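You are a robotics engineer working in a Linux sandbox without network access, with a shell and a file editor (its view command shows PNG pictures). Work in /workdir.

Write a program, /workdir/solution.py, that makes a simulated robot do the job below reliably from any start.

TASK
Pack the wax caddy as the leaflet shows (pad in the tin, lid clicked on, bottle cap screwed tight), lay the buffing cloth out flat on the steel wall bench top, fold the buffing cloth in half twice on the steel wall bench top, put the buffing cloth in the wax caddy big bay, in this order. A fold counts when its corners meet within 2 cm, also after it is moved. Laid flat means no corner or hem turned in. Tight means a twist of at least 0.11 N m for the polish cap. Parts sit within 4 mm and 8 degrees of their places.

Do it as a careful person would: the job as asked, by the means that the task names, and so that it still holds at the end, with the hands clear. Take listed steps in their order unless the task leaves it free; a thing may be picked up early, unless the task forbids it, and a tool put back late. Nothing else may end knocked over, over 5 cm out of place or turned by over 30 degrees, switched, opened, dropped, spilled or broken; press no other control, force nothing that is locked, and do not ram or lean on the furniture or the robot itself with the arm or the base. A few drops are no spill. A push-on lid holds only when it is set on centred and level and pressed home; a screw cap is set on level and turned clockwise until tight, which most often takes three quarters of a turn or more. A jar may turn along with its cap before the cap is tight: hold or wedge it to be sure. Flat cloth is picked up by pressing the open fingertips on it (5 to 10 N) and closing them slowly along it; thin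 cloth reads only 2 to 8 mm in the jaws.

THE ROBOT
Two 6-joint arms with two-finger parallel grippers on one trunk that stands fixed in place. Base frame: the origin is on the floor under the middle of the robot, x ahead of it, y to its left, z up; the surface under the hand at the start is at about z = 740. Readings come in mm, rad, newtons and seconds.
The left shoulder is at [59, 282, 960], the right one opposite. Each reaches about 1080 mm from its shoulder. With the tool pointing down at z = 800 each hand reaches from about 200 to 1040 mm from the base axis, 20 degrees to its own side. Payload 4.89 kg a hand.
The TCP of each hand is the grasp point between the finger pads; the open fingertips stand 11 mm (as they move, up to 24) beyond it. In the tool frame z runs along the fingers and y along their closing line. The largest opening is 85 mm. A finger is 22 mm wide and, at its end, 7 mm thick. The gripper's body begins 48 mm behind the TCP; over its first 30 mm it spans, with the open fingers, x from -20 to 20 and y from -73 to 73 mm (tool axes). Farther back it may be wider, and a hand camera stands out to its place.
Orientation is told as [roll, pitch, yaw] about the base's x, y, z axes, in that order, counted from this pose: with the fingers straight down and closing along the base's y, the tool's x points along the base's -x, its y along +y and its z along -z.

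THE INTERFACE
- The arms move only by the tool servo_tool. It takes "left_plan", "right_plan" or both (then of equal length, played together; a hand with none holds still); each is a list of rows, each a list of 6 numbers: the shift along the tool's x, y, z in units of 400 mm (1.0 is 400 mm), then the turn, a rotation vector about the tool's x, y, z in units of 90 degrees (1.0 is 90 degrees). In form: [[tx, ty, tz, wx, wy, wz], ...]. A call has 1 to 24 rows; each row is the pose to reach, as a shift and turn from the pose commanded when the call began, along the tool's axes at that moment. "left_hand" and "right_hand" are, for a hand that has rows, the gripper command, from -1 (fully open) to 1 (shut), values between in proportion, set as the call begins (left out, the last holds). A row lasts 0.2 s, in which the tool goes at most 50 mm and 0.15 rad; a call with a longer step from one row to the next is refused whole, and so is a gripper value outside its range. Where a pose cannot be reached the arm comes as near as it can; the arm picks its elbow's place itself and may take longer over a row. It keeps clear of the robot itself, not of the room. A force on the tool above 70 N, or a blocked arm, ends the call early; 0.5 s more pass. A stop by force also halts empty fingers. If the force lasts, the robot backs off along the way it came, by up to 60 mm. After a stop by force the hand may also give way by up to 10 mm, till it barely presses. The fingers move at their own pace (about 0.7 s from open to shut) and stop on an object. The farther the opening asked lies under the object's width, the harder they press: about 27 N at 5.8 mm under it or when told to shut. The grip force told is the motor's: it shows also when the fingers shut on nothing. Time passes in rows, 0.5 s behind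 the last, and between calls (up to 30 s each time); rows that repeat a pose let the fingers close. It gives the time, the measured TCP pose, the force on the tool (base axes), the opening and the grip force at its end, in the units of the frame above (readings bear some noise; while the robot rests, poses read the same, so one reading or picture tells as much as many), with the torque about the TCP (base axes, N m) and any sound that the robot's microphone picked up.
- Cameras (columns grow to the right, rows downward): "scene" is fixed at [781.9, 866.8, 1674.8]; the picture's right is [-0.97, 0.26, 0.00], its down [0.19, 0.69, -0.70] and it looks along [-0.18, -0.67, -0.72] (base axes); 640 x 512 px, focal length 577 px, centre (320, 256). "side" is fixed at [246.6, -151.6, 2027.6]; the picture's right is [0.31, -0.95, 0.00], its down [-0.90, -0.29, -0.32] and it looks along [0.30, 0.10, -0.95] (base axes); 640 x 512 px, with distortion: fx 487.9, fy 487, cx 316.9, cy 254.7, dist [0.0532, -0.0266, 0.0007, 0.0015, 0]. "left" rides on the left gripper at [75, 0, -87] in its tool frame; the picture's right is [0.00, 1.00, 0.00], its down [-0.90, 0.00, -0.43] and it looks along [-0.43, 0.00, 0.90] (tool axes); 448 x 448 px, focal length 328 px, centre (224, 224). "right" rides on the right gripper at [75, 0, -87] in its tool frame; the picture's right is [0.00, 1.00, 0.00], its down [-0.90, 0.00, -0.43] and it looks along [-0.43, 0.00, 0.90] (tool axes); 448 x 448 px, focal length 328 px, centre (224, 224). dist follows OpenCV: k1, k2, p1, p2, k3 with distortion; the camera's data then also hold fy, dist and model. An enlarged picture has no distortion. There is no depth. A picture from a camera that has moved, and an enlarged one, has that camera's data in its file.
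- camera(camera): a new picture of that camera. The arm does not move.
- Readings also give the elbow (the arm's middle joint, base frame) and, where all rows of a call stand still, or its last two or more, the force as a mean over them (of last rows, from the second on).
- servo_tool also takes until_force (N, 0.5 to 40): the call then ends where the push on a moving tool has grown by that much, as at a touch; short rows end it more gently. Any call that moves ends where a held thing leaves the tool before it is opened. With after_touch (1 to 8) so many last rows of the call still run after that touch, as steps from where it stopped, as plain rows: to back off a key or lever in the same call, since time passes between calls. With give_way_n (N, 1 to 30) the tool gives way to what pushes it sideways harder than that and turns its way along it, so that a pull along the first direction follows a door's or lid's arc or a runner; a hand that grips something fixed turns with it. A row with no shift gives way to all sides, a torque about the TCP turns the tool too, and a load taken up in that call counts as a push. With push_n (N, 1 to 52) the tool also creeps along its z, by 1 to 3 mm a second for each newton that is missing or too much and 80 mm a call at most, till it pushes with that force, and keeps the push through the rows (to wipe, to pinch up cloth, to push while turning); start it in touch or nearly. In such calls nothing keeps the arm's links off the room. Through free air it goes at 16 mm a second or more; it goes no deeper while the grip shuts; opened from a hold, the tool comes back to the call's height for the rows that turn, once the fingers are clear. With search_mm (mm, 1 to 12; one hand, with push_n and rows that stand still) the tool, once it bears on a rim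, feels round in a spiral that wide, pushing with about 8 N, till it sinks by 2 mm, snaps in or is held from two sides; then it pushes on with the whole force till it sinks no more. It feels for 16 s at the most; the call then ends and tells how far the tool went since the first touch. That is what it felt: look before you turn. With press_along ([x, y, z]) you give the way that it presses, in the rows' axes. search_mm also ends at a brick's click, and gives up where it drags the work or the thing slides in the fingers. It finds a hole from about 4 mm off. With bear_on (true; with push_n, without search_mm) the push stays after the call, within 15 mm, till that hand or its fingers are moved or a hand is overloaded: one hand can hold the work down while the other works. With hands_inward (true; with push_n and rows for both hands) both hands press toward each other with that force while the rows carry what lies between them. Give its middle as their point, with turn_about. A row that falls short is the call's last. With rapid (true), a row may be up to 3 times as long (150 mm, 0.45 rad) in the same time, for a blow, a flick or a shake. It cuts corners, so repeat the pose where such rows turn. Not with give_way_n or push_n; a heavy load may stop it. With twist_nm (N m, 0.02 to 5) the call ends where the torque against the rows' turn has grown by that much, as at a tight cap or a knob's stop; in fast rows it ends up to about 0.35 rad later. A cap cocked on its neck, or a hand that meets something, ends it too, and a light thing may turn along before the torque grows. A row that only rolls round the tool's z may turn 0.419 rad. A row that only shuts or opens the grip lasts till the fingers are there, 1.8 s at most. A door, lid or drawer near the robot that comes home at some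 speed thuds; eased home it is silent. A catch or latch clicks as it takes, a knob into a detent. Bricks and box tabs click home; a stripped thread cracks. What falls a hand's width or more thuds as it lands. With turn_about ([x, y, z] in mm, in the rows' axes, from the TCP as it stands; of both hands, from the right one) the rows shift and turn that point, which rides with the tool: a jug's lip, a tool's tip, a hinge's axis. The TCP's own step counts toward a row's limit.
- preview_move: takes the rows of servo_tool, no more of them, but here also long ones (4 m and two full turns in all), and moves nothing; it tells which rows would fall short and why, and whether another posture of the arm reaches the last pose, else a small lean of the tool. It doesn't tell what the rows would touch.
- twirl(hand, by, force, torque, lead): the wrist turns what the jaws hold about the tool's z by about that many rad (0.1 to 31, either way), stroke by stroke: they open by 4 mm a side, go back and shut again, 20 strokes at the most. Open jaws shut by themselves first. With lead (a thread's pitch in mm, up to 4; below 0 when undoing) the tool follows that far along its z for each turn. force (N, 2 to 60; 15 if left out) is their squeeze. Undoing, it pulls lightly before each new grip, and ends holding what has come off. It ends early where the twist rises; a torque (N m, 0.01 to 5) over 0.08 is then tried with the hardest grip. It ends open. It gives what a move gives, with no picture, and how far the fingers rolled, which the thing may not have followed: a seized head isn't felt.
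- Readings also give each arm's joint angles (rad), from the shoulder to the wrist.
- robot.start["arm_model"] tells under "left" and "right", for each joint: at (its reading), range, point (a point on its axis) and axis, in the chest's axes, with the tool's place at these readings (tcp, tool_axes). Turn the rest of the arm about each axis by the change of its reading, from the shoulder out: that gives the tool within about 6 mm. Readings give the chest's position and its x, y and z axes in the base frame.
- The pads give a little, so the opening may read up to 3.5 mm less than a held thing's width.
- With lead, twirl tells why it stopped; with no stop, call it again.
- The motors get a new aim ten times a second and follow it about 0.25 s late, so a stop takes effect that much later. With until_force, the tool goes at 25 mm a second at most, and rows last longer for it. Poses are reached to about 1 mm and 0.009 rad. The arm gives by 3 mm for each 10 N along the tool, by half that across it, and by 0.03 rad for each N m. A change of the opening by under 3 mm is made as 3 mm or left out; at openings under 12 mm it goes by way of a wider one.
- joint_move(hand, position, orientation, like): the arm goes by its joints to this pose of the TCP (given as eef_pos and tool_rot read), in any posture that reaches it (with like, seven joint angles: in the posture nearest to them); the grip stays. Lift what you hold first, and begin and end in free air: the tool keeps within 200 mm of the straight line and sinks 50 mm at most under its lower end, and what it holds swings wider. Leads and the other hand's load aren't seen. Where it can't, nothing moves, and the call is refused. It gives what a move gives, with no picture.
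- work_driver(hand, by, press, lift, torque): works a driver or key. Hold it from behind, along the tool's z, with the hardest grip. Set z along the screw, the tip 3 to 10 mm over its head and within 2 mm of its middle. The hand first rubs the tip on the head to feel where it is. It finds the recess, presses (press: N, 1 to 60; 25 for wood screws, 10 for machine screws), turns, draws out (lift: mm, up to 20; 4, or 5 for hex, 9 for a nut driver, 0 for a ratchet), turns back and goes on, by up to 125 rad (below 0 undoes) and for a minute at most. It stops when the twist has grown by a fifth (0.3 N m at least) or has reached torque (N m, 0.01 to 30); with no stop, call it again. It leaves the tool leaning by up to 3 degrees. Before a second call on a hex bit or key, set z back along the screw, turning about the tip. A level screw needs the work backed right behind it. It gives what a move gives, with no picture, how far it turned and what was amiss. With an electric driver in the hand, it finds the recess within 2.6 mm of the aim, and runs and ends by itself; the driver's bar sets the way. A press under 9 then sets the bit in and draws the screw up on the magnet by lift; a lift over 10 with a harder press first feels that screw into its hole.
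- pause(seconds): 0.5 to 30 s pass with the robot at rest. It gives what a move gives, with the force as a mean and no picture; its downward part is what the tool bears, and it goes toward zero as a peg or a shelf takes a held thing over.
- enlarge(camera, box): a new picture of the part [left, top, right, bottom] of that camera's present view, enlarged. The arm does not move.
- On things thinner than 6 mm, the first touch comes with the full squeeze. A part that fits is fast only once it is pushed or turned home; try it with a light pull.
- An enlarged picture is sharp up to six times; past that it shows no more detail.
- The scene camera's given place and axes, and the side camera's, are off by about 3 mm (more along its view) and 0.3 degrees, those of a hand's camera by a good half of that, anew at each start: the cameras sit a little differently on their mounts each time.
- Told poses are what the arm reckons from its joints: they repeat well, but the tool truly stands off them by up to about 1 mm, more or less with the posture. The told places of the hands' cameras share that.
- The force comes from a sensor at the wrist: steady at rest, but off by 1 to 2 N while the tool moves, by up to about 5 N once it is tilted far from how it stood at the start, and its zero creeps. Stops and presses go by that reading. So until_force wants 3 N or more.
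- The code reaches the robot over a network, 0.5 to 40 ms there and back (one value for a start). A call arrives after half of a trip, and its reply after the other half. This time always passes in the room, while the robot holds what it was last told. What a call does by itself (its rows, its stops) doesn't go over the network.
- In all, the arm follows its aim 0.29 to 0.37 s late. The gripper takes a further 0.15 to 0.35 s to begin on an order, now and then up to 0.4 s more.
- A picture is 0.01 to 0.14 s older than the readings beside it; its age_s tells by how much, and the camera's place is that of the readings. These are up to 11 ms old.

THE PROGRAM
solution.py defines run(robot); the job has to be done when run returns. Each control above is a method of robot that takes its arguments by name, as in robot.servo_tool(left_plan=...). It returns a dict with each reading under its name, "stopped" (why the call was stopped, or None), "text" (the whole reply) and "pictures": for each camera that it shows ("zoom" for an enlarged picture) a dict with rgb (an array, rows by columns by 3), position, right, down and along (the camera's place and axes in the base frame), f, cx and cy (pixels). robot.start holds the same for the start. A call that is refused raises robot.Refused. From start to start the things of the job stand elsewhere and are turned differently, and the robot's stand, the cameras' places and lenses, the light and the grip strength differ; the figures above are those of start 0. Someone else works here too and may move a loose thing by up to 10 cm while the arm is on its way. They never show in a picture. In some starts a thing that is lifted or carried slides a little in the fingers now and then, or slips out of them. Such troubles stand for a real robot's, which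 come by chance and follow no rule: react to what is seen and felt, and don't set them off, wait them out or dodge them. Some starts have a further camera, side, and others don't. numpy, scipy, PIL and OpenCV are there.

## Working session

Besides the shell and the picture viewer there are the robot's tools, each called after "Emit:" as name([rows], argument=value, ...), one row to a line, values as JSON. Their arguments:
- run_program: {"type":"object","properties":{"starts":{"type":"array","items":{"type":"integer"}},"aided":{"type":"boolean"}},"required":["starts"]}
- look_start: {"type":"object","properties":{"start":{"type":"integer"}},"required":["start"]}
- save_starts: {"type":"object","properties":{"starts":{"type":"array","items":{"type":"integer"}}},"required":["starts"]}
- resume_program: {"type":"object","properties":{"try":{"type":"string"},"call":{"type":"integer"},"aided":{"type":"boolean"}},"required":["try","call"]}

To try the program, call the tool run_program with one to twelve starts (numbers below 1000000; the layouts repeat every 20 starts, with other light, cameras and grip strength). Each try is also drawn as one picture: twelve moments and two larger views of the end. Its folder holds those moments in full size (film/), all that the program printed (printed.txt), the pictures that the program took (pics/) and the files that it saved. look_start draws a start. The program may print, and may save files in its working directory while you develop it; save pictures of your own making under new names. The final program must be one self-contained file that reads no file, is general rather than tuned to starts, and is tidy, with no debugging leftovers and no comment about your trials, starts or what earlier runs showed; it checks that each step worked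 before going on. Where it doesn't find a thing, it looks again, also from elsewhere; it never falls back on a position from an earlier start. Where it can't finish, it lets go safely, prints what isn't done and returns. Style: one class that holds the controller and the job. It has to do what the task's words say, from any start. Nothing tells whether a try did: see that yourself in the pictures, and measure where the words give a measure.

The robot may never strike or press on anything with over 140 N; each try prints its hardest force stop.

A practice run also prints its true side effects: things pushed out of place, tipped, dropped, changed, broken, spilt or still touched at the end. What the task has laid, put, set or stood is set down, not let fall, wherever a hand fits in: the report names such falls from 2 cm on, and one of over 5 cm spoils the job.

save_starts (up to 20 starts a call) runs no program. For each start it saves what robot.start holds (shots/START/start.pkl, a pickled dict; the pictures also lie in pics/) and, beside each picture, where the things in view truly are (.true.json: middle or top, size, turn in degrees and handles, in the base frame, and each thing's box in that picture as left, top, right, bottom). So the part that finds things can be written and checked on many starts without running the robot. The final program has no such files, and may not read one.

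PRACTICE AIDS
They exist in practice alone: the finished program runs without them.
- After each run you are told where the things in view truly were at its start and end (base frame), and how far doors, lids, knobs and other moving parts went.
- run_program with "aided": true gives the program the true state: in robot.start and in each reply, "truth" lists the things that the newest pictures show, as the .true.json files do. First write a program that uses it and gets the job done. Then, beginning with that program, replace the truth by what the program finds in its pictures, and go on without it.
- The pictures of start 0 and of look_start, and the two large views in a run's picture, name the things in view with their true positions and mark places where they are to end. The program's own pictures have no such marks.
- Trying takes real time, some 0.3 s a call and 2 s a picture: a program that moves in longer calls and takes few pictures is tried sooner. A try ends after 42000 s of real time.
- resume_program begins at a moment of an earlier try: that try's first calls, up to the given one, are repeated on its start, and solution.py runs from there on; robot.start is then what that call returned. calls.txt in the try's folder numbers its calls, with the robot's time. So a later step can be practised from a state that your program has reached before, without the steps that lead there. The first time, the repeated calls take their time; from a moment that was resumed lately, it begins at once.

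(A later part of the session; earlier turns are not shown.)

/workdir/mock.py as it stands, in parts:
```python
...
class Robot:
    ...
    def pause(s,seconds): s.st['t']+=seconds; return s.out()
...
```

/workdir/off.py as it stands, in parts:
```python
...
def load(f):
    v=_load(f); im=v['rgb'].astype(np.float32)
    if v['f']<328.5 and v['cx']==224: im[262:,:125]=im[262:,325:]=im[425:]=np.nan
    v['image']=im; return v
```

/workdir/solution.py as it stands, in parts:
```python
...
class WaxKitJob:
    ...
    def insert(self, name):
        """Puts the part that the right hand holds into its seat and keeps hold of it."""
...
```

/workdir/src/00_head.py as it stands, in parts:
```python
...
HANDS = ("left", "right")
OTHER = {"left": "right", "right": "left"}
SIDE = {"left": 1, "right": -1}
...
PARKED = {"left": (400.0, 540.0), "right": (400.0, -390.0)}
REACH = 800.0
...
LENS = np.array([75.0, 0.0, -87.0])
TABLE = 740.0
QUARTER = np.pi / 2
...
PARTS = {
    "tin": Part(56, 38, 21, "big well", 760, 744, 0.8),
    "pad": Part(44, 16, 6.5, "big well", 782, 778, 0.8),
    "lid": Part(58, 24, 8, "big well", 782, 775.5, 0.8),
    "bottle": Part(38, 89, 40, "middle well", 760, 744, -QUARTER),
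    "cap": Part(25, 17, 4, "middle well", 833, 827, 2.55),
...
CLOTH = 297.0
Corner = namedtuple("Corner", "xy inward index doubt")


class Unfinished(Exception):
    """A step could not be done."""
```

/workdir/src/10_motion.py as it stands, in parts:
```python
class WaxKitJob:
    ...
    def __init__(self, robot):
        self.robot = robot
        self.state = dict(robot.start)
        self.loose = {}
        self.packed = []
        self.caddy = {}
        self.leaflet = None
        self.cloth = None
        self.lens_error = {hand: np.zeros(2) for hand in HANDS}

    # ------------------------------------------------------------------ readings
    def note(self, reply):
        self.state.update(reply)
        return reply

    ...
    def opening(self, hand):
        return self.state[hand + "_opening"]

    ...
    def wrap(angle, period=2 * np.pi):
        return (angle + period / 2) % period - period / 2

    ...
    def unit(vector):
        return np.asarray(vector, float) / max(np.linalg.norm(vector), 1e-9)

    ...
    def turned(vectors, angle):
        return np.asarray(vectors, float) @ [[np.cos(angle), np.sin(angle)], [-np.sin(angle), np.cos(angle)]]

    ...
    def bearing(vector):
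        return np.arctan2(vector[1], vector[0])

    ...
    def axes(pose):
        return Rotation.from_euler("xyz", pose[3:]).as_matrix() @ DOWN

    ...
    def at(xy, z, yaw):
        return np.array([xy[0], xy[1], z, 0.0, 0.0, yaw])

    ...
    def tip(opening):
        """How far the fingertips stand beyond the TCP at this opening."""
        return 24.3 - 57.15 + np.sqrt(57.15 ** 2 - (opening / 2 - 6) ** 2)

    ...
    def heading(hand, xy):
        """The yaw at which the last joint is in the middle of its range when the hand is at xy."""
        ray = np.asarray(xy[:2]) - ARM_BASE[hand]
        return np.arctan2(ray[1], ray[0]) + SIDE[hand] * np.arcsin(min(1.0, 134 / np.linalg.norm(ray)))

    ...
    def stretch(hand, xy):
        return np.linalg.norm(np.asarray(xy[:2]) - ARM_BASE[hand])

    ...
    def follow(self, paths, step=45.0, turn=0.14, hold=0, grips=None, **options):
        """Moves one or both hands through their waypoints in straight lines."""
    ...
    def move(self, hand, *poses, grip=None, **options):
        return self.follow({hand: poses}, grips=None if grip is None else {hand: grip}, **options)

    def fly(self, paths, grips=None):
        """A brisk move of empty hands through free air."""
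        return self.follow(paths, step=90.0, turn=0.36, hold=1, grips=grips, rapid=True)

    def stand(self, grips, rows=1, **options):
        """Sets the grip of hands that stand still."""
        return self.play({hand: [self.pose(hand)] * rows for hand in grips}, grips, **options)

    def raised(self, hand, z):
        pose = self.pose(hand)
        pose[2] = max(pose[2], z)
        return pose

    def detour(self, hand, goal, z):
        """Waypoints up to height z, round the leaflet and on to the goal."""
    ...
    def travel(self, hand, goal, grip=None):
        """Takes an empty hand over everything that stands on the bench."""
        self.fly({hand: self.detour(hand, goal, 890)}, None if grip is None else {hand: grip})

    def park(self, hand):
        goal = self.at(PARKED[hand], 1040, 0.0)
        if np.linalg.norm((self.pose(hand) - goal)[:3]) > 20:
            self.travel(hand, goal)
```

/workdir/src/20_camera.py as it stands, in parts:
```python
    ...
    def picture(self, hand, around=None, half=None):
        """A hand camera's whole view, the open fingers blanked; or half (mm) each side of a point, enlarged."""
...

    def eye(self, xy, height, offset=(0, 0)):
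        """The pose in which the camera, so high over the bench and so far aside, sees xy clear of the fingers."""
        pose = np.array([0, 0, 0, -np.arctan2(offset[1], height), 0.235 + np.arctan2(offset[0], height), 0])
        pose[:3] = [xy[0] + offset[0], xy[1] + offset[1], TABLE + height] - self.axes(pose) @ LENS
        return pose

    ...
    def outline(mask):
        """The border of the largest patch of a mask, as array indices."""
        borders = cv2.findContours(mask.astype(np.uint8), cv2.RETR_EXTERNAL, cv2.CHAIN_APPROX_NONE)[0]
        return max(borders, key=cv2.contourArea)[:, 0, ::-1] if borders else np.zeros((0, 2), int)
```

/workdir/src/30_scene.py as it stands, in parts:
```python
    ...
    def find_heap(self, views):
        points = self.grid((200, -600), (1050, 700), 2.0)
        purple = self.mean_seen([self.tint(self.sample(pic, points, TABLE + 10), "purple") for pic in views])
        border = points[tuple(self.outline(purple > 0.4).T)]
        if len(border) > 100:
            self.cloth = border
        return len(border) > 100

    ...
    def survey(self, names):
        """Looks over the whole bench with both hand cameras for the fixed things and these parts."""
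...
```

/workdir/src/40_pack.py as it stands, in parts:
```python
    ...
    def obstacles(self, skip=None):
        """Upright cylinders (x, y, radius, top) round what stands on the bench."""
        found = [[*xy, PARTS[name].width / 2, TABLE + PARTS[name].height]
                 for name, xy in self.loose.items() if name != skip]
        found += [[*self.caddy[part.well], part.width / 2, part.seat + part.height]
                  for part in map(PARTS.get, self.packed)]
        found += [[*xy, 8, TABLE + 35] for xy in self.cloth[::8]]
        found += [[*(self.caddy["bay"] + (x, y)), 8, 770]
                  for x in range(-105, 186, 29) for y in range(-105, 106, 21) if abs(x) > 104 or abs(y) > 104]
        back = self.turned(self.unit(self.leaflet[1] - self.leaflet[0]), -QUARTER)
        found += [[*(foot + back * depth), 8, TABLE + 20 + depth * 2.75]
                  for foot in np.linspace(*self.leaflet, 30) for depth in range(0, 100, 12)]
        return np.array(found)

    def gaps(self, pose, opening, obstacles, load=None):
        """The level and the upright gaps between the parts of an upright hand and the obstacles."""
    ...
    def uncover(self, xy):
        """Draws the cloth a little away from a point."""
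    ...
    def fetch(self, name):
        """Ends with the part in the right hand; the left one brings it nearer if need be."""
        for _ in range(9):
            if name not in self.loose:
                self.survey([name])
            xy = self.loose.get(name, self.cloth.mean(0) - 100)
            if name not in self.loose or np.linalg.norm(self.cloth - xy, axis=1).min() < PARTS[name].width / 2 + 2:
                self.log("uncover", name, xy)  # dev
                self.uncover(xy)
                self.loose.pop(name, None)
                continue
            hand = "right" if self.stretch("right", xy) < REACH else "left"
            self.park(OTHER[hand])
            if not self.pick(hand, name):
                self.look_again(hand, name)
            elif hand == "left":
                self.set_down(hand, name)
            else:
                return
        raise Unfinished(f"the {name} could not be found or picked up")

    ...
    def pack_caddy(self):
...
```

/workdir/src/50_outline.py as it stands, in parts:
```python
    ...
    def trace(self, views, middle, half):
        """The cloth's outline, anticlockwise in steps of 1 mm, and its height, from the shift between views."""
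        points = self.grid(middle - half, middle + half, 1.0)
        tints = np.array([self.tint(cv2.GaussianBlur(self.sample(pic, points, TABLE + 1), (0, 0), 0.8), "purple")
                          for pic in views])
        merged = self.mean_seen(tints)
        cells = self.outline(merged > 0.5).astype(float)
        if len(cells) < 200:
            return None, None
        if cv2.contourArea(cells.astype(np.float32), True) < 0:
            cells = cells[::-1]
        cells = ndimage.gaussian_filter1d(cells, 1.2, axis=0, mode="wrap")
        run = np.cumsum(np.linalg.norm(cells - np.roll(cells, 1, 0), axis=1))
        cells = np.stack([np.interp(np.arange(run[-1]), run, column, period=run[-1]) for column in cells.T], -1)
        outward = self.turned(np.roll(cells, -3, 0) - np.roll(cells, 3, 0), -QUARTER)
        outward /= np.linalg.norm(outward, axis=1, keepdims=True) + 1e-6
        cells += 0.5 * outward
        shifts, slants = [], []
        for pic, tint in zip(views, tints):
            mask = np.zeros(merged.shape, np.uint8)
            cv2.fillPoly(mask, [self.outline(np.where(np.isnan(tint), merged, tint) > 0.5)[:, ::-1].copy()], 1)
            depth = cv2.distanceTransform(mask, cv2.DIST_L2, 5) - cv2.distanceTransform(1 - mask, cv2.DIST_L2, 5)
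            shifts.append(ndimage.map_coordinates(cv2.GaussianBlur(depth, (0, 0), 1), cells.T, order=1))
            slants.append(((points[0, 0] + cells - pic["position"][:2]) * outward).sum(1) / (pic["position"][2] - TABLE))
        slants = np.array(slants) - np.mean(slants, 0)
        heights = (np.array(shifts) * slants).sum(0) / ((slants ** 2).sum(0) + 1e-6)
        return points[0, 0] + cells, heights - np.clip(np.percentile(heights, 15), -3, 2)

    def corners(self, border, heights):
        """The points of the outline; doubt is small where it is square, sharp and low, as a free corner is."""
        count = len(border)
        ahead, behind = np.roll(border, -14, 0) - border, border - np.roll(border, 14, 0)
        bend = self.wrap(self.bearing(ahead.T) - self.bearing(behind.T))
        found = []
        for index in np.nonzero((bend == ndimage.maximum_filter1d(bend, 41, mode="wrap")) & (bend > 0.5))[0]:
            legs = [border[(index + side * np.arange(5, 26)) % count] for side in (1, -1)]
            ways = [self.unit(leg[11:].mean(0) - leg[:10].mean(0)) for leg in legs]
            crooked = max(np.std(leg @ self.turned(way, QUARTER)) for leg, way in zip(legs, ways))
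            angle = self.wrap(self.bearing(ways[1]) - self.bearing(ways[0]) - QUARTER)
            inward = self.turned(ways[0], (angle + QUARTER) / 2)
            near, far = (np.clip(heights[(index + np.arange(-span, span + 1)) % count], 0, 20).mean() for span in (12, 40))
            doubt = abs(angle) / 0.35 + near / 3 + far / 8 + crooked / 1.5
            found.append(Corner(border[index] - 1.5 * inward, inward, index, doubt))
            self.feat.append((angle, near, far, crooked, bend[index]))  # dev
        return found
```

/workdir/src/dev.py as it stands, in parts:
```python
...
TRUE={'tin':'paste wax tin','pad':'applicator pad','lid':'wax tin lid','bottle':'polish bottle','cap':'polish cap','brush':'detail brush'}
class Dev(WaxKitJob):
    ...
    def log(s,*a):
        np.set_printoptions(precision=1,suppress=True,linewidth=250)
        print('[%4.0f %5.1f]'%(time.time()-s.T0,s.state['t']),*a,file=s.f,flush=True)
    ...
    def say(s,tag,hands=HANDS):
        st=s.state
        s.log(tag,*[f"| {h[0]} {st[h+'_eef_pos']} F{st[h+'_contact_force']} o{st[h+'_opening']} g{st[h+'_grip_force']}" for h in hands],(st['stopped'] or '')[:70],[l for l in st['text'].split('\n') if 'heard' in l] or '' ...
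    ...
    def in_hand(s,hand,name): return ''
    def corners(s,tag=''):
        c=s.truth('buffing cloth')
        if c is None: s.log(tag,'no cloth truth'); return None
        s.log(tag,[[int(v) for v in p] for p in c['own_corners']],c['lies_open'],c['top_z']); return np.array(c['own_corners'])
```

```bash
cd /workdir && python3 - <<'E'
import re
def sub(f,a,b):
    s=open(f).read(); assert s.count(a)==1,(f,a,s.count(a)); open(f,'w').write(s.replace(a,b))
sub('src/00_head.py','''Corner = namedtuple("Corner", "xy inward index doubt")
''','''DIAGONALS = np.array([[1, 1], [-1, 1], [-1, -1], [1, -1]]) / np.sqrt(2)
Corner = namedtuple("Corner", "xy inward index doubt")
# A fold is made by lifting the cloth at both ends of the crease. sides: the sides of the outline (left, near,
# right, far) that the left and the right hand take, insets: how far in, yaws: of the hands to the crease,
# turn: the crease's angle to the y axis, forward: the way in which the cloth is laid, size: of the result.
Fold = namedtuple("Fold", "sides insets yaws opening turn forward size")
FOLDS = (
    Fold((3, 1), (12, 12), (QUARTER, QUARTER), 36, -QUARTER, np.array([0.0, -1.0]), (297, 146)),
    Fold((0, 2), (16, 8), (-QUARTER, QUARTER), 54, 0.0, np.array([-1.0, 0.0]), (146, 146)),
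)
''')
sub('src/10_motion.py','''        self.cloth = None
''','''        self.cloth = None
        self.work = None
''')
sub('src/20_camera.py','''    def eye(self, xy, height, offset=(0, 0)):
        """The pose in which the camera, so high over the bench and so far aside, sees xy clear of the fingers."""
        pose = np.array([0, 0, 0, -np.arctan2(offset[1], height), 0.235 + np.arctan2(offset[0], height), 0])
        pose[:3] = [xy[0] + offset[0], xy[1] + offset[1], TABLE + height] - self.axes(pose) @ LENS
''','''    def eye(self, xy, height, offset=(0, 0), yaw=0.0):
        """The pose in which the camera, so high over the bench and so far aside, sees xy clear of the fingers."""
        pose = np.array([0, 0, 0, -np.arctan2(offset[1], height), 0.235 + np.arctan2(offset[0], height), yaw])
        pose[:3] = [*(xy + self.turned(offset, yaw)), TABLE + height] - self.axes(pose) @ LENS
''')
sub('src/40_pack.py','''        found += [[*xy, 8, TABLE + 35] for xy in self.cloth[::8]]
''','''        found += [[*xy, 8, TABLE + 35] for xy in self.cloth[::8] if skip != "cloth"]
''')
sub('src/40_pack.py','''        for _ in range(9):
            if name not in self.loose:
                self.survey([name])
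            xy = self.loose.get(name, self.cloth.mean(0) - 100)
            if name not in self.loose or np.linalg.norm(self.cloth - xy, axis=1).min() < PARTS[name].width / 2 + 2:
                self.log("uncover", name, xy)  # dev
                self.uncover(xy)
                self.loose.pop(name, None)
                continue
''','''        pulls = 0
        for _ in range(10):
            if name not in self.loose:
                self.survey([name])
            xy = self.loose.get(name, self.cloth.mean(0) - 100)
            covered = np.linalg.norm(self.cloth - xy, axis=1).min() < PARTS[name].width / 2 + 2
            if pulls < 2 and (covered or name not in self.loose):
                self.log("uncover", name, xy)  # dev
                self.uncover(xy)
                self.loose.pop(name, None)
                pulls += 1
            if name not in self.loose:
                continue
''')
sub('src/50_outline.py','''            self.feat.append((angle, near, far, crooked, bend[index]))  # dev
        return found
''','''        return found

    def share(self):
        """How much of the cloth's area its outline holds."""
        return cv2.contourArea(self.cloth.astype(np.float32)) / CLOTH ** 2

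    def lies_flat(self, corners):
        """Tells whether the outline is the whole square, with four free corners and no dent in a hem."""
        best = sorted(sorted(corners, key=lambda corner: corner.doubt)[:4], key=lambda corner: corner.index)
        if len(best) < 4 or max(corner.doubt for corner in best) > 3.2 or self.share() < 0.975:
            return False
        square = np.array([corner.xy for corner in best], np.float32)
        dent = max(cv2.pointPolygonTest(square, tuple(xy), True) for xy in self.cloth[::4])
        self.log("flat?", round(dent, 1), np.linalg.norm(square - np.roll(square, 1, 0), axis=1))  # dev
        return dent < 8 and np.linalg.norm(square - np.roll(square, 1, 0), axis=1).min() > CLOTH - 15

    def spot_cloth(self, hand, around, half):
        """Looks down on where the cloth should be, or searches the bench; gives the picture and its middle."""
        for _ in range(4):
            self.fly({hand: self.detour(hand, self.eye(around, 520), 900),
                      OTHER[hand]: self.detour(OTHER[hand], self.at(PARKED[OTHER[hand]], 1040, 0.0), 900)}, {hand: 85})
            pic = self.picture(hand, [*around, TABLE], half)
            found = self.find_heap([pic])
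            if not found:
                self.survey([])
            middle = (self.cloth.min(0) + self.cloth.max(0)) / 2
            if found and np.abs(self.cloth - around).max() < half - 15:
                return pic, middle
            around, half = middle, 310
        raise Unfinished("the cloth could not be seen as a whole")

    def view_cloth(self, around):
        """Traces the cloth from above and from four sides; gives the points of its outline."""
        pic, middle = self.spot_cloth("left", around, 310)
        views = [pic]
        for offset in ((-190, 0), (0, -190), (190, 0), (0, 190)):
            self.fly({"left": [self.eye(middle, 410, offset)]})
            views.append(self.picture("left", [*middle, TABLE], 250))
        self.cloth, heights = self.trace(views, middle, 270)
        return self.corners(self.cloth, heights)

    def gauge(self, hand, around, half):
        """Measures the flat or folded cloth: the middles of its left, near, right and far side, and its size.

        The two views are half a turn apart, so that the camera's own error cancels."""
        middles, sizes = [], []
        for yaw in (QUARTER, -QUARTER):
            self.fly({hand: self.detour(hand, self.eye(around, 200 + 1.5 * half, yaw=yaw), 900),
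                      OTHER[hand]: self.detour(OTHER[hand], self.at(PARKED[OTHER[hand]], 1040, 0.0), 900)}, {hand: 85})
            self.note(self.robot.pause(seconds=0.5))
            self.cloth = self.trace([self.picture(hand, [*around, TABLE], half)], around, half)[0]
            angle = self.wrap(np.radians(cv2.minAreaRect(self.cloth.astype(np.float32))[2]), QUARTER)
            square = self.turned(self.cloth, -angle)
            tips = square[(square @ DIAGONALS.T).argmax(0)]
            halves = (tips + np.roll(tips, -1, 0)) / 2
            middles.append(self.cloth[np.linalg.norm(square - halves[:, None], axis=2).argmin(1)])
            sizes.append(np.ptp(square, axis=0))
        self.gauged(middles, sizes)  # dev
        return np.mean(middles, 0), np.mean(sizes, 0)
''')
sub('src/50_outline.py','''            return None, None
''','''            raise Unfinished("the cloth was lost from view")
''')
E
cat > src/60_cloth.py <<'E'

    # --------------------------------------------------------- handling the cloth

    def leaning(self, xy, z, yaw, forward=(0, 0), lean=0.0):
        """The pose with the shut fingertips at xy and z and the hand leaning forward over them."""
        turn = Rotation.from_rotvec([-lean * forward[1], lean * forward[0], 0]) * Rotation.from_euler("z", yaw)
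        roll, pitch, about = turn.as_euler("xyz")
        return np.array([*([*xy, z] + turn.apply([0, 0, self.tip(0)])), roll, pitch, yaw + self.wrap(about - yaw)])

    def abreast(self, way, width, **options):
        """Moves both hands, so far apart, through steps of (middle, z, turn of their line, yaws to it, lean)."""
        return self.follow({hand: [self.leaning(middle + self.turned([0, SIDE[hand] * width / 2], turn), z,
                                                turn + yaws[index], *lean) for middle, z, turn, yaws, *lean in way]
                            for index, hand in enumerate(HANDS)}, **options)

    def awkward(self, hand, xy, yaw):
        """By how much (mm) a hand on the bench there would overreach or crowd what stands near."""
        gap = np.maximum(*self.gaps(self.leaning(xy, TABLE, yaw), 40, self.obstacles("cloth"))).min()
        return (max(0, self.stretch(hand, xy) - REACH - 40) + max(0, 230 - xy[0]) + 3 * max(0, 5 - gap)
                + 200 * max(0, abs(yaw - self.heading(hand, xy)) - 2.8))

    def touch(self, spots, opening, push):
        """Presses the open fingertips on the cloth at {hand: (xy, yaw)}; False if a hand does not get there."""
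        grips = dict.fromkeys(spots, opening)
        hover = {hand: self.at(xy, 830, yaw) for hand, (xy, yaw) in spots.items()}
        self.fly({hand: self.detour(hand, pose, 900) for hand, pose in hover.items()}, grips)
        if any(np.linalg.norm((self.pose(hand) - pose)[:3]) > 8 for hand, pose in hover.items()):
            self.say("blocked")  # dev
            return False
        self.follow({hand: [self.at(xy, TABLE + 4 + self.tip(opening), yaw)] for hand, (xy, yaw) in spots.items()},
                    step=25)
        self.stand(grips, rows=3, push_n=push)
        return True

    def lift_off(self, hands):
        self.follow({hand: [self.raised(hand, 830)] for hand in hands}, step=25)

    def holds_cloth(self, hand):
        return 0.7 < self.opening(hand) < 20

    def pinch(self, spots, opening, slack=None):
        """Pinches the cloth up at the spots, the hands first pushing it together by slack; False if one misses."""
        self.log("spots", {h: (xy.round(), round(float(np.degrees(y)))) for h, (xy, y) in spots.items()}, opening)  # dev
        if not self.touch(spots, opening, 7):
            return False
        if slack is not None:
            self.follow({hand: [self.pose(hand) - [*(SIDE[hand] * slack / 2), 0, 0, 0, 0]] for hand in HANDS},
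                        step=6, push_n=7)
        self.stand(dict.fromkeys(spots, 0), rows=2, push_n=7)
        self.say("shut", spots)  # dev
        if all(map(self.holds_cloth, spots)):
            return True
        self.stand(dict.fromkeys(spots, opening), rows=2, push_n=4)
        self.lift_off(spots)
        return False

    # ---------------------------------------------------------------- laying flat

    def trail(self, hand, body):
        """Hangs the cloth from one hand and lays it down by drawing it over the bench; body: where it lay."""
        start = self.pose(hand)

        def plan(forward):
            yaw = start[5] + self.wrap(self.bearing(-forward) - self.bearing(body))
            ends = self.work - 260 * forward, self.work + 230 * forward
            return 20 * abs(yaw - start[5]) + sum(self.awkward(hand, xy, yaw) for xy in ends), yaw, forward, *ends
        _, yaw, forward, first, last = min(map(plan, DIAGONALS), key=lambda option: option[0])
        self.move(hand, self.raised(hand, 860), *self.detour(hand, self.at(first, 1130, yaw), 1130),
                  self.at(first + 30 * forward, 1080, yaw), self.at(last - 60 * forward, 800, yaw),
                  self.at(last, 770, yaw), step=40)
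        self.say("trailed %s" % forward, [hand])  # dev
        self.stand({hand: 46})
        self.lift_off([hand])
        return last + 30 * forward

    def hoist(self, corner, inset):
        """Shakes the cloth out by one point; gives where that comes to lie, or None."""
        xy = corner.xy + (inset + 6) * corner.inward
        yaw = self.wrap(self.bearing(corner.inward) - QUARTER, np.pi)
        hand = min(HANDS, key=lambda hand: self.stretch(hand, xy) + 10 * self.awkward(hand, xy, yaw))
        self.park(OTHER[hand])
        return self.trail(hand, corner.inward) if self.pinch({hand: (xy, yaw)}, 36) else None

    def hem_hold(self, left, right, inset):
        """How to take two corners as the ends of one hem: a cost, the spots, and the side (x) the cloth trails on."""
        across = left.xy - right.xy
        turn = self.wrap(self.bearing(across) - QUARTER)
        side = 1 if self.turned(across, -QUARTER) @ (left.inward + right.inward) > 0 else -1
        spots, cost = {}, 3 * max(0, abs(turn) - 1.3) + max(0, np.linalg.norm(across) - CLOTH - 8)
        for hand, corner in zip(HANDS, (left, right)):
            body, along = (self.turned(corner.inward, sense * SIDE[hand] * side * np.pi / 4) for sense in (1, -1))
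            twist = self.wrap(self.bearing(side * body) - turn)
            spots[hand] = corner.xy + inset * along + 0.4 * inset * body, turn + twist
            cost += 0.6 * abs(twist) + self.awkward(hand, *spots[hand]) / 8
        return cost + max(0, 150 - np.linalg.norm(spots["left"][0] - spots["right"][0])) / 8, spots, side

    def spread(self, spots, side):
        """Lifts the hem that both hands hold, draws it taut and lays the cloth down behind it; False if no hem."""
        left, right = (self.pose(hand) for hand in HANDS)
        middle, across = (left + right)[:2] / 2, (left - right)[:2]
        turn = self.wrap(self.bearing(across) - QUARTER)
        twists = np.array([left[5], right[5]]) - turn
        self.abreast([(middle + (self.work - middle) * done, z, turn * (1 - done), twists * (1 - done))
                      for done, z in ((0, 836), (0, 1036), (0.33, 1066), (0.67, 1066), (1, 1066))],
                     max(135, 0.95 * np.linalg.norm(across)), step=40)
        self.say("lifted")  # dev
        if all(map(self.holds_cloth, HANDS)):
            self.abreast([(self.work, 1066, 0, (0, 0))], 262, step=5, until_force=3)
        width = np.linalg.norm((self.pose("left") - self.pose("right"))[:2]) - 8
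        self.say("taut %.0f" % (width + 8))  # dev
        if width > 248 or not all(map(self.holds_cloth, HANDS)):
            hand = "left" if self.holds_cloth("left") else "right"
            self.stand({OTHER[hand]: 40})
            self.park(OTHER[hand])
            self.trail(hand, np.array([side, -SIDE[hand]]))
            return False
        self.abreast([(self.work + (side * x, 0), z, 0, (0, 0))
                      for x, z in ((185, 1066), (185, 990), (-95, 790), (-195, 770), (-195, 741))], width, step=35)
        self.stand(dict.fromkeys(HANDS, 40), rows=3, push_n=5)
        self.follow({hand: [self.pose(hand) + [0, SIDE[hand] * 23, 0, 0, 0, 0]] for hand in HANDS}, step=6, push_n=5)
        self.lift_off(HANDS)
        return True

    def haul(self, side):
        """Draws the cloth back by its trailing corners, which pulls out the wrinkles that the fingers left."""
        ways = {hand: np.array([side, SIDE[hand]]) for hand in HANDS}
        spots = {hand: (self.cloth[(self.cloth @ way).argmax()] - 20 * way, 0.0) for hand, way in ways.items()}
        room = min(110, min(195 - side * (xy[0] - self.work[0]) for xy, _ in spots.values()))
        if room > 20 and self.touch(spots, 10, 5):
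            self.follow({hand: [self.pose(hand) + [side * room, 3 * SIDE[hand], 0, 0, 0, 0]] for hand in HANDS},
                        step=12, push_n=5)
            self.lift_off(HANDS)

    def flatten(self):
        """Works the cloth by its free corners till it is seen to lie flat."""
        around, tried, trailing = self.cloth.mean(0), [], 0
        for _ in range(30):
            corners = self.view_cloth(around)
            self.viewed(corners)  # dev
            if self.lies_flat(corners):
                return
            around = self.work
            if trailing and self.share() > 0.8:
                self.log("HAUL")  # dev
                self.haul(trailing)
                trailing = 0
                continue
            corners = [corner._replace(doubt=corner.doubt + 2 * sum(np.linalg.norm(corner.xy - xy) < 30 for xy in tried))
                       for corner in corners]
            inset, trailing = 30 + 5 * (len(tried) % 3), 0
            holds = [(left, right, *self.hem_hold(left, right, inset))
                     for left in corners for right in corners if left is not right]
            left, right, cost, spots, side = min(holds, key=lambda hold: hold[0].doubt + hold[1].doubt + hold[2])
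            self.log("pair %.1f %.1f + %.1f" % (left.doubt, right.doubt, cost), left.xy, right.xy, side)  # dev
            if left.doubt + right.doubt + cost < 5 + 3 * (self.share() > 0.7):
                self.log("SPREAD")  # dev
                across = spots["left"][0] - spots["right"][0]
                excess = np.linalg.norm(across) - 195
                if self.pinch(spots, 36, excess * self.unit(across) if excess > 5 else None):
                    tried, trailing = [], side * self.spread(spots, side)
                    continue
                tried.append(max(left, right, key=lambda corner: corner.doubt).xy)
            else:
                corner = min(corners, key=lambda corner: corner.doubt)
                self.log("HOIST", corner.xy, round(corner.doubt, 1))  # dev
                laid = self.hoist(corner, inset)
                if laid is not None:
                    tried = [laid] * (1 + sum(np.linalg.norm(corner.xy - xy) < 30 for xy in tried))
                    continue
                tried.append(corner.xy)
            around = self.cloth.mean(0)
        raise Unfinished("the cloth could not be laid flat")

    # -------------------------------------------------------- folding and stowing

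    def fold(self, fold, middles):
        """Lifts the cloth at the crease till both halves hang, and lays them down by drawing them forward."""
        left, right = middles[list(fold.sides)]
        along = self.unit(left - right)
        turn = self.wrap(self.bearing(along) - QUARTER)
        ends = left - fold.insets[0] * along, right + fold.insets[1] * along
        if not self.pinch({hand: (xy, turn + yaw) for hand, xy, yaw in zip(HANDS, ends, fold.yaws)}, fold.opening):
            return False
        hang = (CLOTH - fold.opening) / 2
        last = self.work + (CLOTH / 4 - fold.opening / 2) * fold.forward
        way = [(np.mean(ends, 0), TABLE + hang + 25, turn, fold.yaws)]
        way += [(last - back * fold.forward, TABLE + z, fold.turn, fold.yaws, fold.forward, lean)
                for back, z, lean in ((hang + 110, hang + 25, 0), (hang + 85, hang - 5, 0), (hang - 20, 0.4 * hang, 0.4),
                                      (25, 25, 0.4), (0, 10, 0.4))]
        self.abreast(way, np.linalg.norm(ends[0] - ends[1]) + 1, step=25)
        self.say("folded")  # dev
        self.release(HANDS, fold.forward)
        return True

    def release(self, hands, forward):
        """Opens the leaning fingers a little and draws them off the crease."""
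        self.stand(dict.fromkeys(hands, 24))
        self.follow({hand: [self.pose(hand) + [*(12 * forward), up, 0, 0, 0] for up in (25, 85)] for hand in hands},
                    step=20)

    def stow(self, middles):
        """Takes the folded cloth by its crease and draws it over the caddy's left rim into the bay."""
        inward = self.unit(middles[3] - middles[1])
        if not self.pinch({"right": (middles[1] + 14 * inward, self.bearing(inward) - QUARTER)}, 50):
            return False
        forward = np.array([0.0, -1.0])
        last = self.caddy["bay"] + 50 * forward
        self.move("right", self.raised("right", 920),
                  *(self.leaning(last - back * forward, z, 0.0, forward, lean)
                    for back, z, lean in ((230, 896, 0), (180, 870, 0), (60, 805, 0.3), (15, 775, 0.3), (0, 757, 0.3))),
                  step=25)
        self.say("in bay", ["right"])  # dev
        self.release(["right"], forward)
        return True

    def fold_and_stow(self):
        self.work = np.array([min(760, self.leaflet[:, 0].min() - 45) - 195, max(self.caddy["bay"][1] + 380, 10)])
        self.flatten()
        middles, size = self.gauge("left", self.cloth.mean(0), 210)
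        for fold, hand, half in zip(FOLDS, HANDS, (210, 140)):
            for _ in range(3):
                if self.fold(fold, middles):
                    break
                middles, size = self.gauge(hand, self.cloth.mean(0), 210)
            middles, size = self.gauge(hand, self.work, half)
        self.stow(middles)
        self.gauge("right", self.caddy["bay"], 140)
E
python3 - <<'E'
s=open('/workdir/src/dev.py').read()
i=s.index("    def corners(s,tag=''):")
s=s[:i]+'''    def own(s):
        c=s.T.get('buffing cloth'); return None if c is None else np.array(c['own_corners'])
    def viewed(s,corners):
        c=s.T.get('buffing cloth')
        if c is None: s.log('VIEW %.3f'%s.share(),sorted(round(float(k.doubt),1) for k in corners)[:5]); return
        O=s.own(); f=lambda k:(lambda d:'%.1f%s'%(k.doubt,'T%d'%d.argmin() if d.min()<9 else ''))(np.linalg.norm(O[:,:2]-k.xy,axis=1))
        s.log('VIEW p%d %.3f'%(s.n-4,s.share()),c['lies_open'],c['top_z'],' '.join(f(k) for k in sorted(corners,key=lambda k:k.doubt)[:5]),O.astype(int).tolist())
    def gauged(s,middles,sizes):
        O=s.own()
        if O is None: s.log('GAUGE',np.mean(sizes,0)); return
        s.log('GAUGE p%d'%(s.n-1),'size',np.mean(sizes,0),'spread %.0f'%np.linalg.norm(O-O[:,None],axis=2).max(),O.astype(int).tolist(),'mid',np.mean(middles,0).round(1).tolist(),'diff',np.mean(middles[0]-middles[1],0))
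    def sweep(s):
        s.survey([]); by=s.caddy['bay'][1]+335
        for i,n in enumerate(['bottle','brush','tin','lid','pad','cap']):
            if n in s.packed or TRUE[n] not in s.T: continue
            t=s.T[TRUE[n]]; p=t['centre']; d=t['size'][0]; z=max(747,740+t['size'][2]-25)+s.tip(d); h='left' if p[1]>60 else 'right'
            if p[1]<by-215 and p[0]>s.caddy['bay'][0]-110: continue
            s.park(OTHER[h]); s.travel(h,s.at(p,880,0),d+22); s.move(h,s.at(p,z,0)); s.stand({h:0})
            q=[420+30*i,by+700] if h=='left' else [330,by-680]
            s.fly({h:[s.at(p,900,0),s.at(q,900,0)]}); s.stand({h:85})
        s.loose={}; s.log('swept')
'''
open('/workdir/src/dev.py','w').write(s)
E
cat > exp.py <<'E'
def run(robot):
    import traceback
    s=Dev(robot)
    try:
        try: s.pack_caddy(); s.log('PACKED')
        except Exception as e:
            s.log('FAILED PACK',repr(e),traceback.format_exc()[-600:]); s.stand({h:85 for h in HANDS}); s.follow({h:[s.raised(h,900)] for h in HANDS}); s.sweep()
        s.fold_and_stow(); s.log('DONE')
    except Exception as e: s.log('FAILED',repr(e),traceback.format_exc()[-600:])
    for h in HANDS: s.park(h)
E
./mk.sh exp.py
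```

```text
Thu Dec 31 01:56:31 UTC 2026
```

```bash
cd /workdir && cat > mock2.py <<'E'
"""smoke test: mock robot, vision of parts by truth, cloth pictures replayed from run 014"""
import sys,inspect,random
src=open('/workdir/mock.py').read().split("os.makedirs")[0]; exec(src)
sys.path.insert(0,'/workdir'); from off import load,TRUE
os.makedirs('/tmp/mock',exist_ok=True); os.chdir('/tmp/mock'); os.system('rm -f *')
ns=runpy.run_path('/workdir/solution.py'); J=ns['WaxKitJob']; g=J.pose.__globals__
r=Robot(0); T={t['name']:t for t in r.st['truth']}
SEQ=sys.argv[1].split(',') if len(sys.argv)>1 else ['0/a0','0/b','0/c0','0/d0','1/c1','1/c2','1/d2']; GS=['1/d2','1/f1','1/f2','1/f3']; st={'v':-1,'i':0,'g':-1}
def picture(s,hand,around=None,half=None):
    fn=[f.function for f in inspect.stack()[1:4]]
    if 'spot_cloth' in fn: st['v']+=1; st['i']=0
    if 'spot_cloth' in fn or 'view_cloth' in fn:
        st['i']+=1; return load('/workdir/runs/014_start%s_%d'%(SEQ[min(st['v'],len(SEQ)-1)],st['i']-1))
    if 'gauge' in fn: st['g']+=1; return load('/workdir/runs/014_start%s_0'%GS[min(3,st['g']//2)])
    return load('/workdir/runs/014_start0/a0_0')
J.picture=picture
def survey(s,names):
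    c=np.array(T['wax caddy']['centre'][:2]); s.caddy={k:c+v for k,v in g['CADDY'].items()}
    L=T['leaflet']; s.leaflet=np.array(L['centre'][:2])+s.turned([[-96.5,-210],[-96.5,210]],np.radians(L['yaw']+90))
    C=np.array(T['buffing cloth']['corners'])[:,:2]; s.cloth=np.vstack([np.linspace(C[i],C[(i+1)%4],150) for i in range(4)])
    for n in names: s.loose[n]=np.array(T[TRUE[n]]['centre'][:2])
J.survey=survey
def fit(s,pic,name,xy,z): s.last=1; return np.array([*xy,10.])
J.fit_circle=fit
J.find_part=lambda s,v,n,lo,hi:np.array(T[TRUE[n]]['centre'][:2])
_so=r.servo_tool
def servo(**k):
    if k.get('until_force')==3: k={a:([[v*.3 for v in row] for row in b] if a.endswith('plan') else b) for a,b in k.items()}
    o=_so(**k)
    if k.get('push_n')==48: o['right_wrist_torque']=[0,0,.2]; 
    if k.get('push_n')==30: o['text']='heard: snap'
    return o
r.servo_tool=servo
ns['run'](r); print('mock ok',r.n,'calls',round(r.st['t']),'s')
E
python3 mock2.py && cut -c1-220 /tmp/mock/log.txt | grep -v -E 'centre|gripped|carried|lowered|screwed' | tail -70
```

```text
mock ok 271 calls 444 s
[   1 105.1] pressed lid | r [840.0, -313.0, 820.0] F[0.0, 0.0, 0.0] o44.0 g0.0  ['heard: snap']
[   2 236.5] PACKED
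[   2 243.4] VIEW p33 0.306 1 804.0 0.5T3 4.3 5.1 8.1T1 9.1 [[843, 354, 741], [905, 299, 758], [734, 218, 742], [780, 389, 741]]
[   2 243.4] pair 0.5 5.1 + 12.6 [779.8 388.8] [752.3 181.2] 1
[   2 243.4] HOIST [779.8 388.8] 0.5
[   2 243.4] spots {'left': (array([781., 353.]), 2)} 36
[   2 248.0] shut | l [781.0, 352.8, 767.0] F[0.0, 0.0, 0.0] o2.0 g0.0  
[   2 258.0] trailed [0.7 0.7] | l [727.6, 172.6, 770.0] F[0.0, 0.0, 0.0] o2.0 g0.0  
[   3 266.7] VIEW p38 0.385 1 804.0 0.3 0.7 2.6 5.6 9.3 [[843, 354, 741], [905, 299, 758], [734, 218, 742], [780, 389, 741]]
[   3 266.7] pair 0.3 0.7 + 0.9 [444.1  83.7] [635.2  14. ] -1
[   3 266.7] SPREAD
[   3 266.7] spots {'left': (array([460.,  50.]), 47), 'right': (array([609.,  41.]), 22)} 36
[   3 271.9] shut | l [460.4, 49.7, 767.0] F[0.0, 0.0, 0.0] o2.0 g0.0 | r [609.0, 41.1, 767.0] F[0.0, 0.0, 0.0] o2.0 g0.0  
[   3 275.4] lifted | l [565.0, 80.7, 1090.0] F[0.0, 0.0, 0.0] o2.0 g0.0 | r [565.0, -60.7, 1090.0] F[0.0, 0.0, 0.0] o2.0 g0.0  
[   3 278.5] taut 178 | l [565.0, 98.8, 1090.0] F[0.0, 0.0, 0.0] o2.0 g0.0 | r [565.0, -78.8, 1090.0] F[0.0, 0.0, 0.0] o2.0 g0.0  
[   3 294.4] VIEW p43 0.789 1 804.0 0.8 1.1 2.4 5.8 6.6 [[843, 354, 741], [905, 299, 758], [734, 218, 742], [780, 389, 741]]
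[   3 294.4] pair 1.1 0.8 + 0.3 [695.9 155.6] [404.7  99.8] 1
[   3 294.4] SPREAD
[   3 294.4] spots {'left': (array([667., 140.]), -84), 'right': (array([436.,  94.]), -79)} 36
[   4 300.9] shut | l [647.6, 136.3, 767.0] F[0.0, 0.0, 0.0] o2.0 g0.0 | r [456.4, 98.0, 767.0] F[0.0, 0.0, 0.0] o2.0 g0.0  
[   4 305.4] lifted | l [565.0, 102.6, 1090.0] F[0.0, 0.0, 0.0] o2.0 g0.0 | r [565.0, -82.6, 1090.0] F[0.0, 0.0, 0.0] o2.0 g0.0  
[   4 307.5] taut 208 | l [565.0, 114.1, 1090.0] F[0.0, 0.0, 0.0] o2.0 g0.0 | r [565.0, -94.1, 1090.0] F[0.0, 0.0, 0.0] o2.0 g0.0  
[   4 323.4] VIEW p48 0.837 1 804.0 0.4 0.7 1.3 5.0 7.0 [[843, 354, 741], [905, 299, 758], [734, 218, 742], [780, 389, 741]]
[   4 323.4] HAUL
[   4 338.4] VIEW p53 0.568 1 804.0 1.1 1.4 7.2 7.9 [[843, 354, 741], [905, 299, 758], [734, 218, 742], [780, 389, 741]]
[   4 338.4] pair 1.4 1.1 + 0.9 [311.4 116. ] [599.3  92.7] -1
[   4 338.4] SPREAD
[   4 338.4] spots {'left': (array([344., 115.]), 110), 'right': (array([568.,  86.]), 80)} 36
[   4 344.7] shut | l [359.0, 113.2, 767.0] F[0.0, 0.0, 0.0] o2.0 g0.0 | r [552.4, 88.0, 767.0] F[0.0, 0.0, 0.0] o2.0 g0.0  
[   4 349.8] lifted | l [565.0, 102.6, 1090.0] F[0.0, 0.0, 0.0] o2.0 g0.0 | r [565.0, -82.6, 1090.0] F[0.0, 0.0, 0.0] o2.0 g0.0  
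[   4 351.9] taut 208 | l [565.0, 114.1, 1090.0] F[0.0, 0.0, 0.0] o2.0 g0.0 | r [565.0, -94.1, 1090.0] F[0.0, 0.0, 0.0] o2.0 g0.0  
[   5 368.0] VIEW p58 0.924 1 804.0 0.8 1.3 1.4 2.0 [[843, 354, 741], [905, 299, 758], [734, 218, 742], [780, 389, 741]]
[   5 368.0] HAUL
[   5 375.4] VIEW p64 0.984 1 804.0 0.8 1.4 1.8 2.1 [[843, 354, 741], [905, 299, 758], [734, 218, 742], [780, 389, 741]]
[   5 375.4] flat? 2.0 [295.9 291.  290.2 292.6]
[   6 381.1] GAUGE p69 size [298.4 299.4] spread 190 [[843, 354, 741], [905, 299, 758], [734, 218, 742], [780, 389, 741]] mid [[403.5, 181.9], [253.1, 37.6], [398.4, -113.1], [547.6, 28.0]] diff [0. 0.]
[   6 381.1] spots {'left': (array([536.,  28.]), -2), 'right': (array([265.,  37.]), -2)} 36
[   6 386.3] shut | l [535.6, 28.4, 767.0] F[0.0, 0.0, 0.0] o2.0 g0.0 | r [265.1, 37.2, 767.0] F[0.0, 0.0, 0.0] o2.0 g0.0  
[   6 393.5] folded | l [700.8, -55.6, 772.1] F[0.0, 0.0, 0.0] o2.0 g0.0 | r [429.2, -55.6, 772.1] F[0.0, 0.0, 0.0] o2.0 g0.0  
[   6 401.6] GAUGE p71 size [276.  152.5] spread 190 [[843, 354, 741], [905, 299, 758], [734, 218, 742], [780, 389, 741]] mid [[491.6, 103.5], [354.5, 26.2], [492.0, -45.5], [629.2, 27.0]] diff [0. 0.]
[   6 401.6] spots {'left': (array([492.,  88.]), -90), 'right': (array([492., -38.]), 90)} 54
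[   6 406.6] shut | l [491.7, 87.5, 764.3] F[0.0, 0.0, 0.0] o2.0 g0.0 | r [492.0, -37.5, 764.3] F[0.0, 0.0, 0.0] o2.0 g0.0  
[   6 413.8] folded | l [508.4, 73.0, 772.1] F[0.0, 0.0, 0.0] o2.0 g0.0 | r [508.4, -53.0, 772.1] F[0.0, 0.0, 0.0] o2.0 g0.0  
[   6 422.1] GAUGE p73 size [151.  196.8] spread 190 [[843, 354, 741], [905, 299, 758], [734, 218, 742], [780, 389, 741]] mid [[493.5, 98.5], [424.5, 26.1], [490.8, -64.8], [572.7, -6.6]] diff [0. 0.]
[   6 422.1] spots {'right': (array([438.,  23.]), -102)} 50
[   6 426.7] shut | r [438.2, 23.1, 765.0] F[0.0, 0.0, 0.0] o2.0 g0.0  
[   6 434.5] in bay | r [691.0, -437.1, 779.9] F[0.0, 0.0, 0.0] o2.0 g0.0  
[   6 442.6] GAUGE p75 size [171.5 192.5] spread 190 [[843, 354, 741], [905, 299, 758], [734, 218, 742], [780, 389, 741]] mid [[669.5, -296.5], [576.5, -349.3], [626.1, -462.0], [714.6, -390.2]] diff [0. 0.]
[   6 442.6] DONE
```

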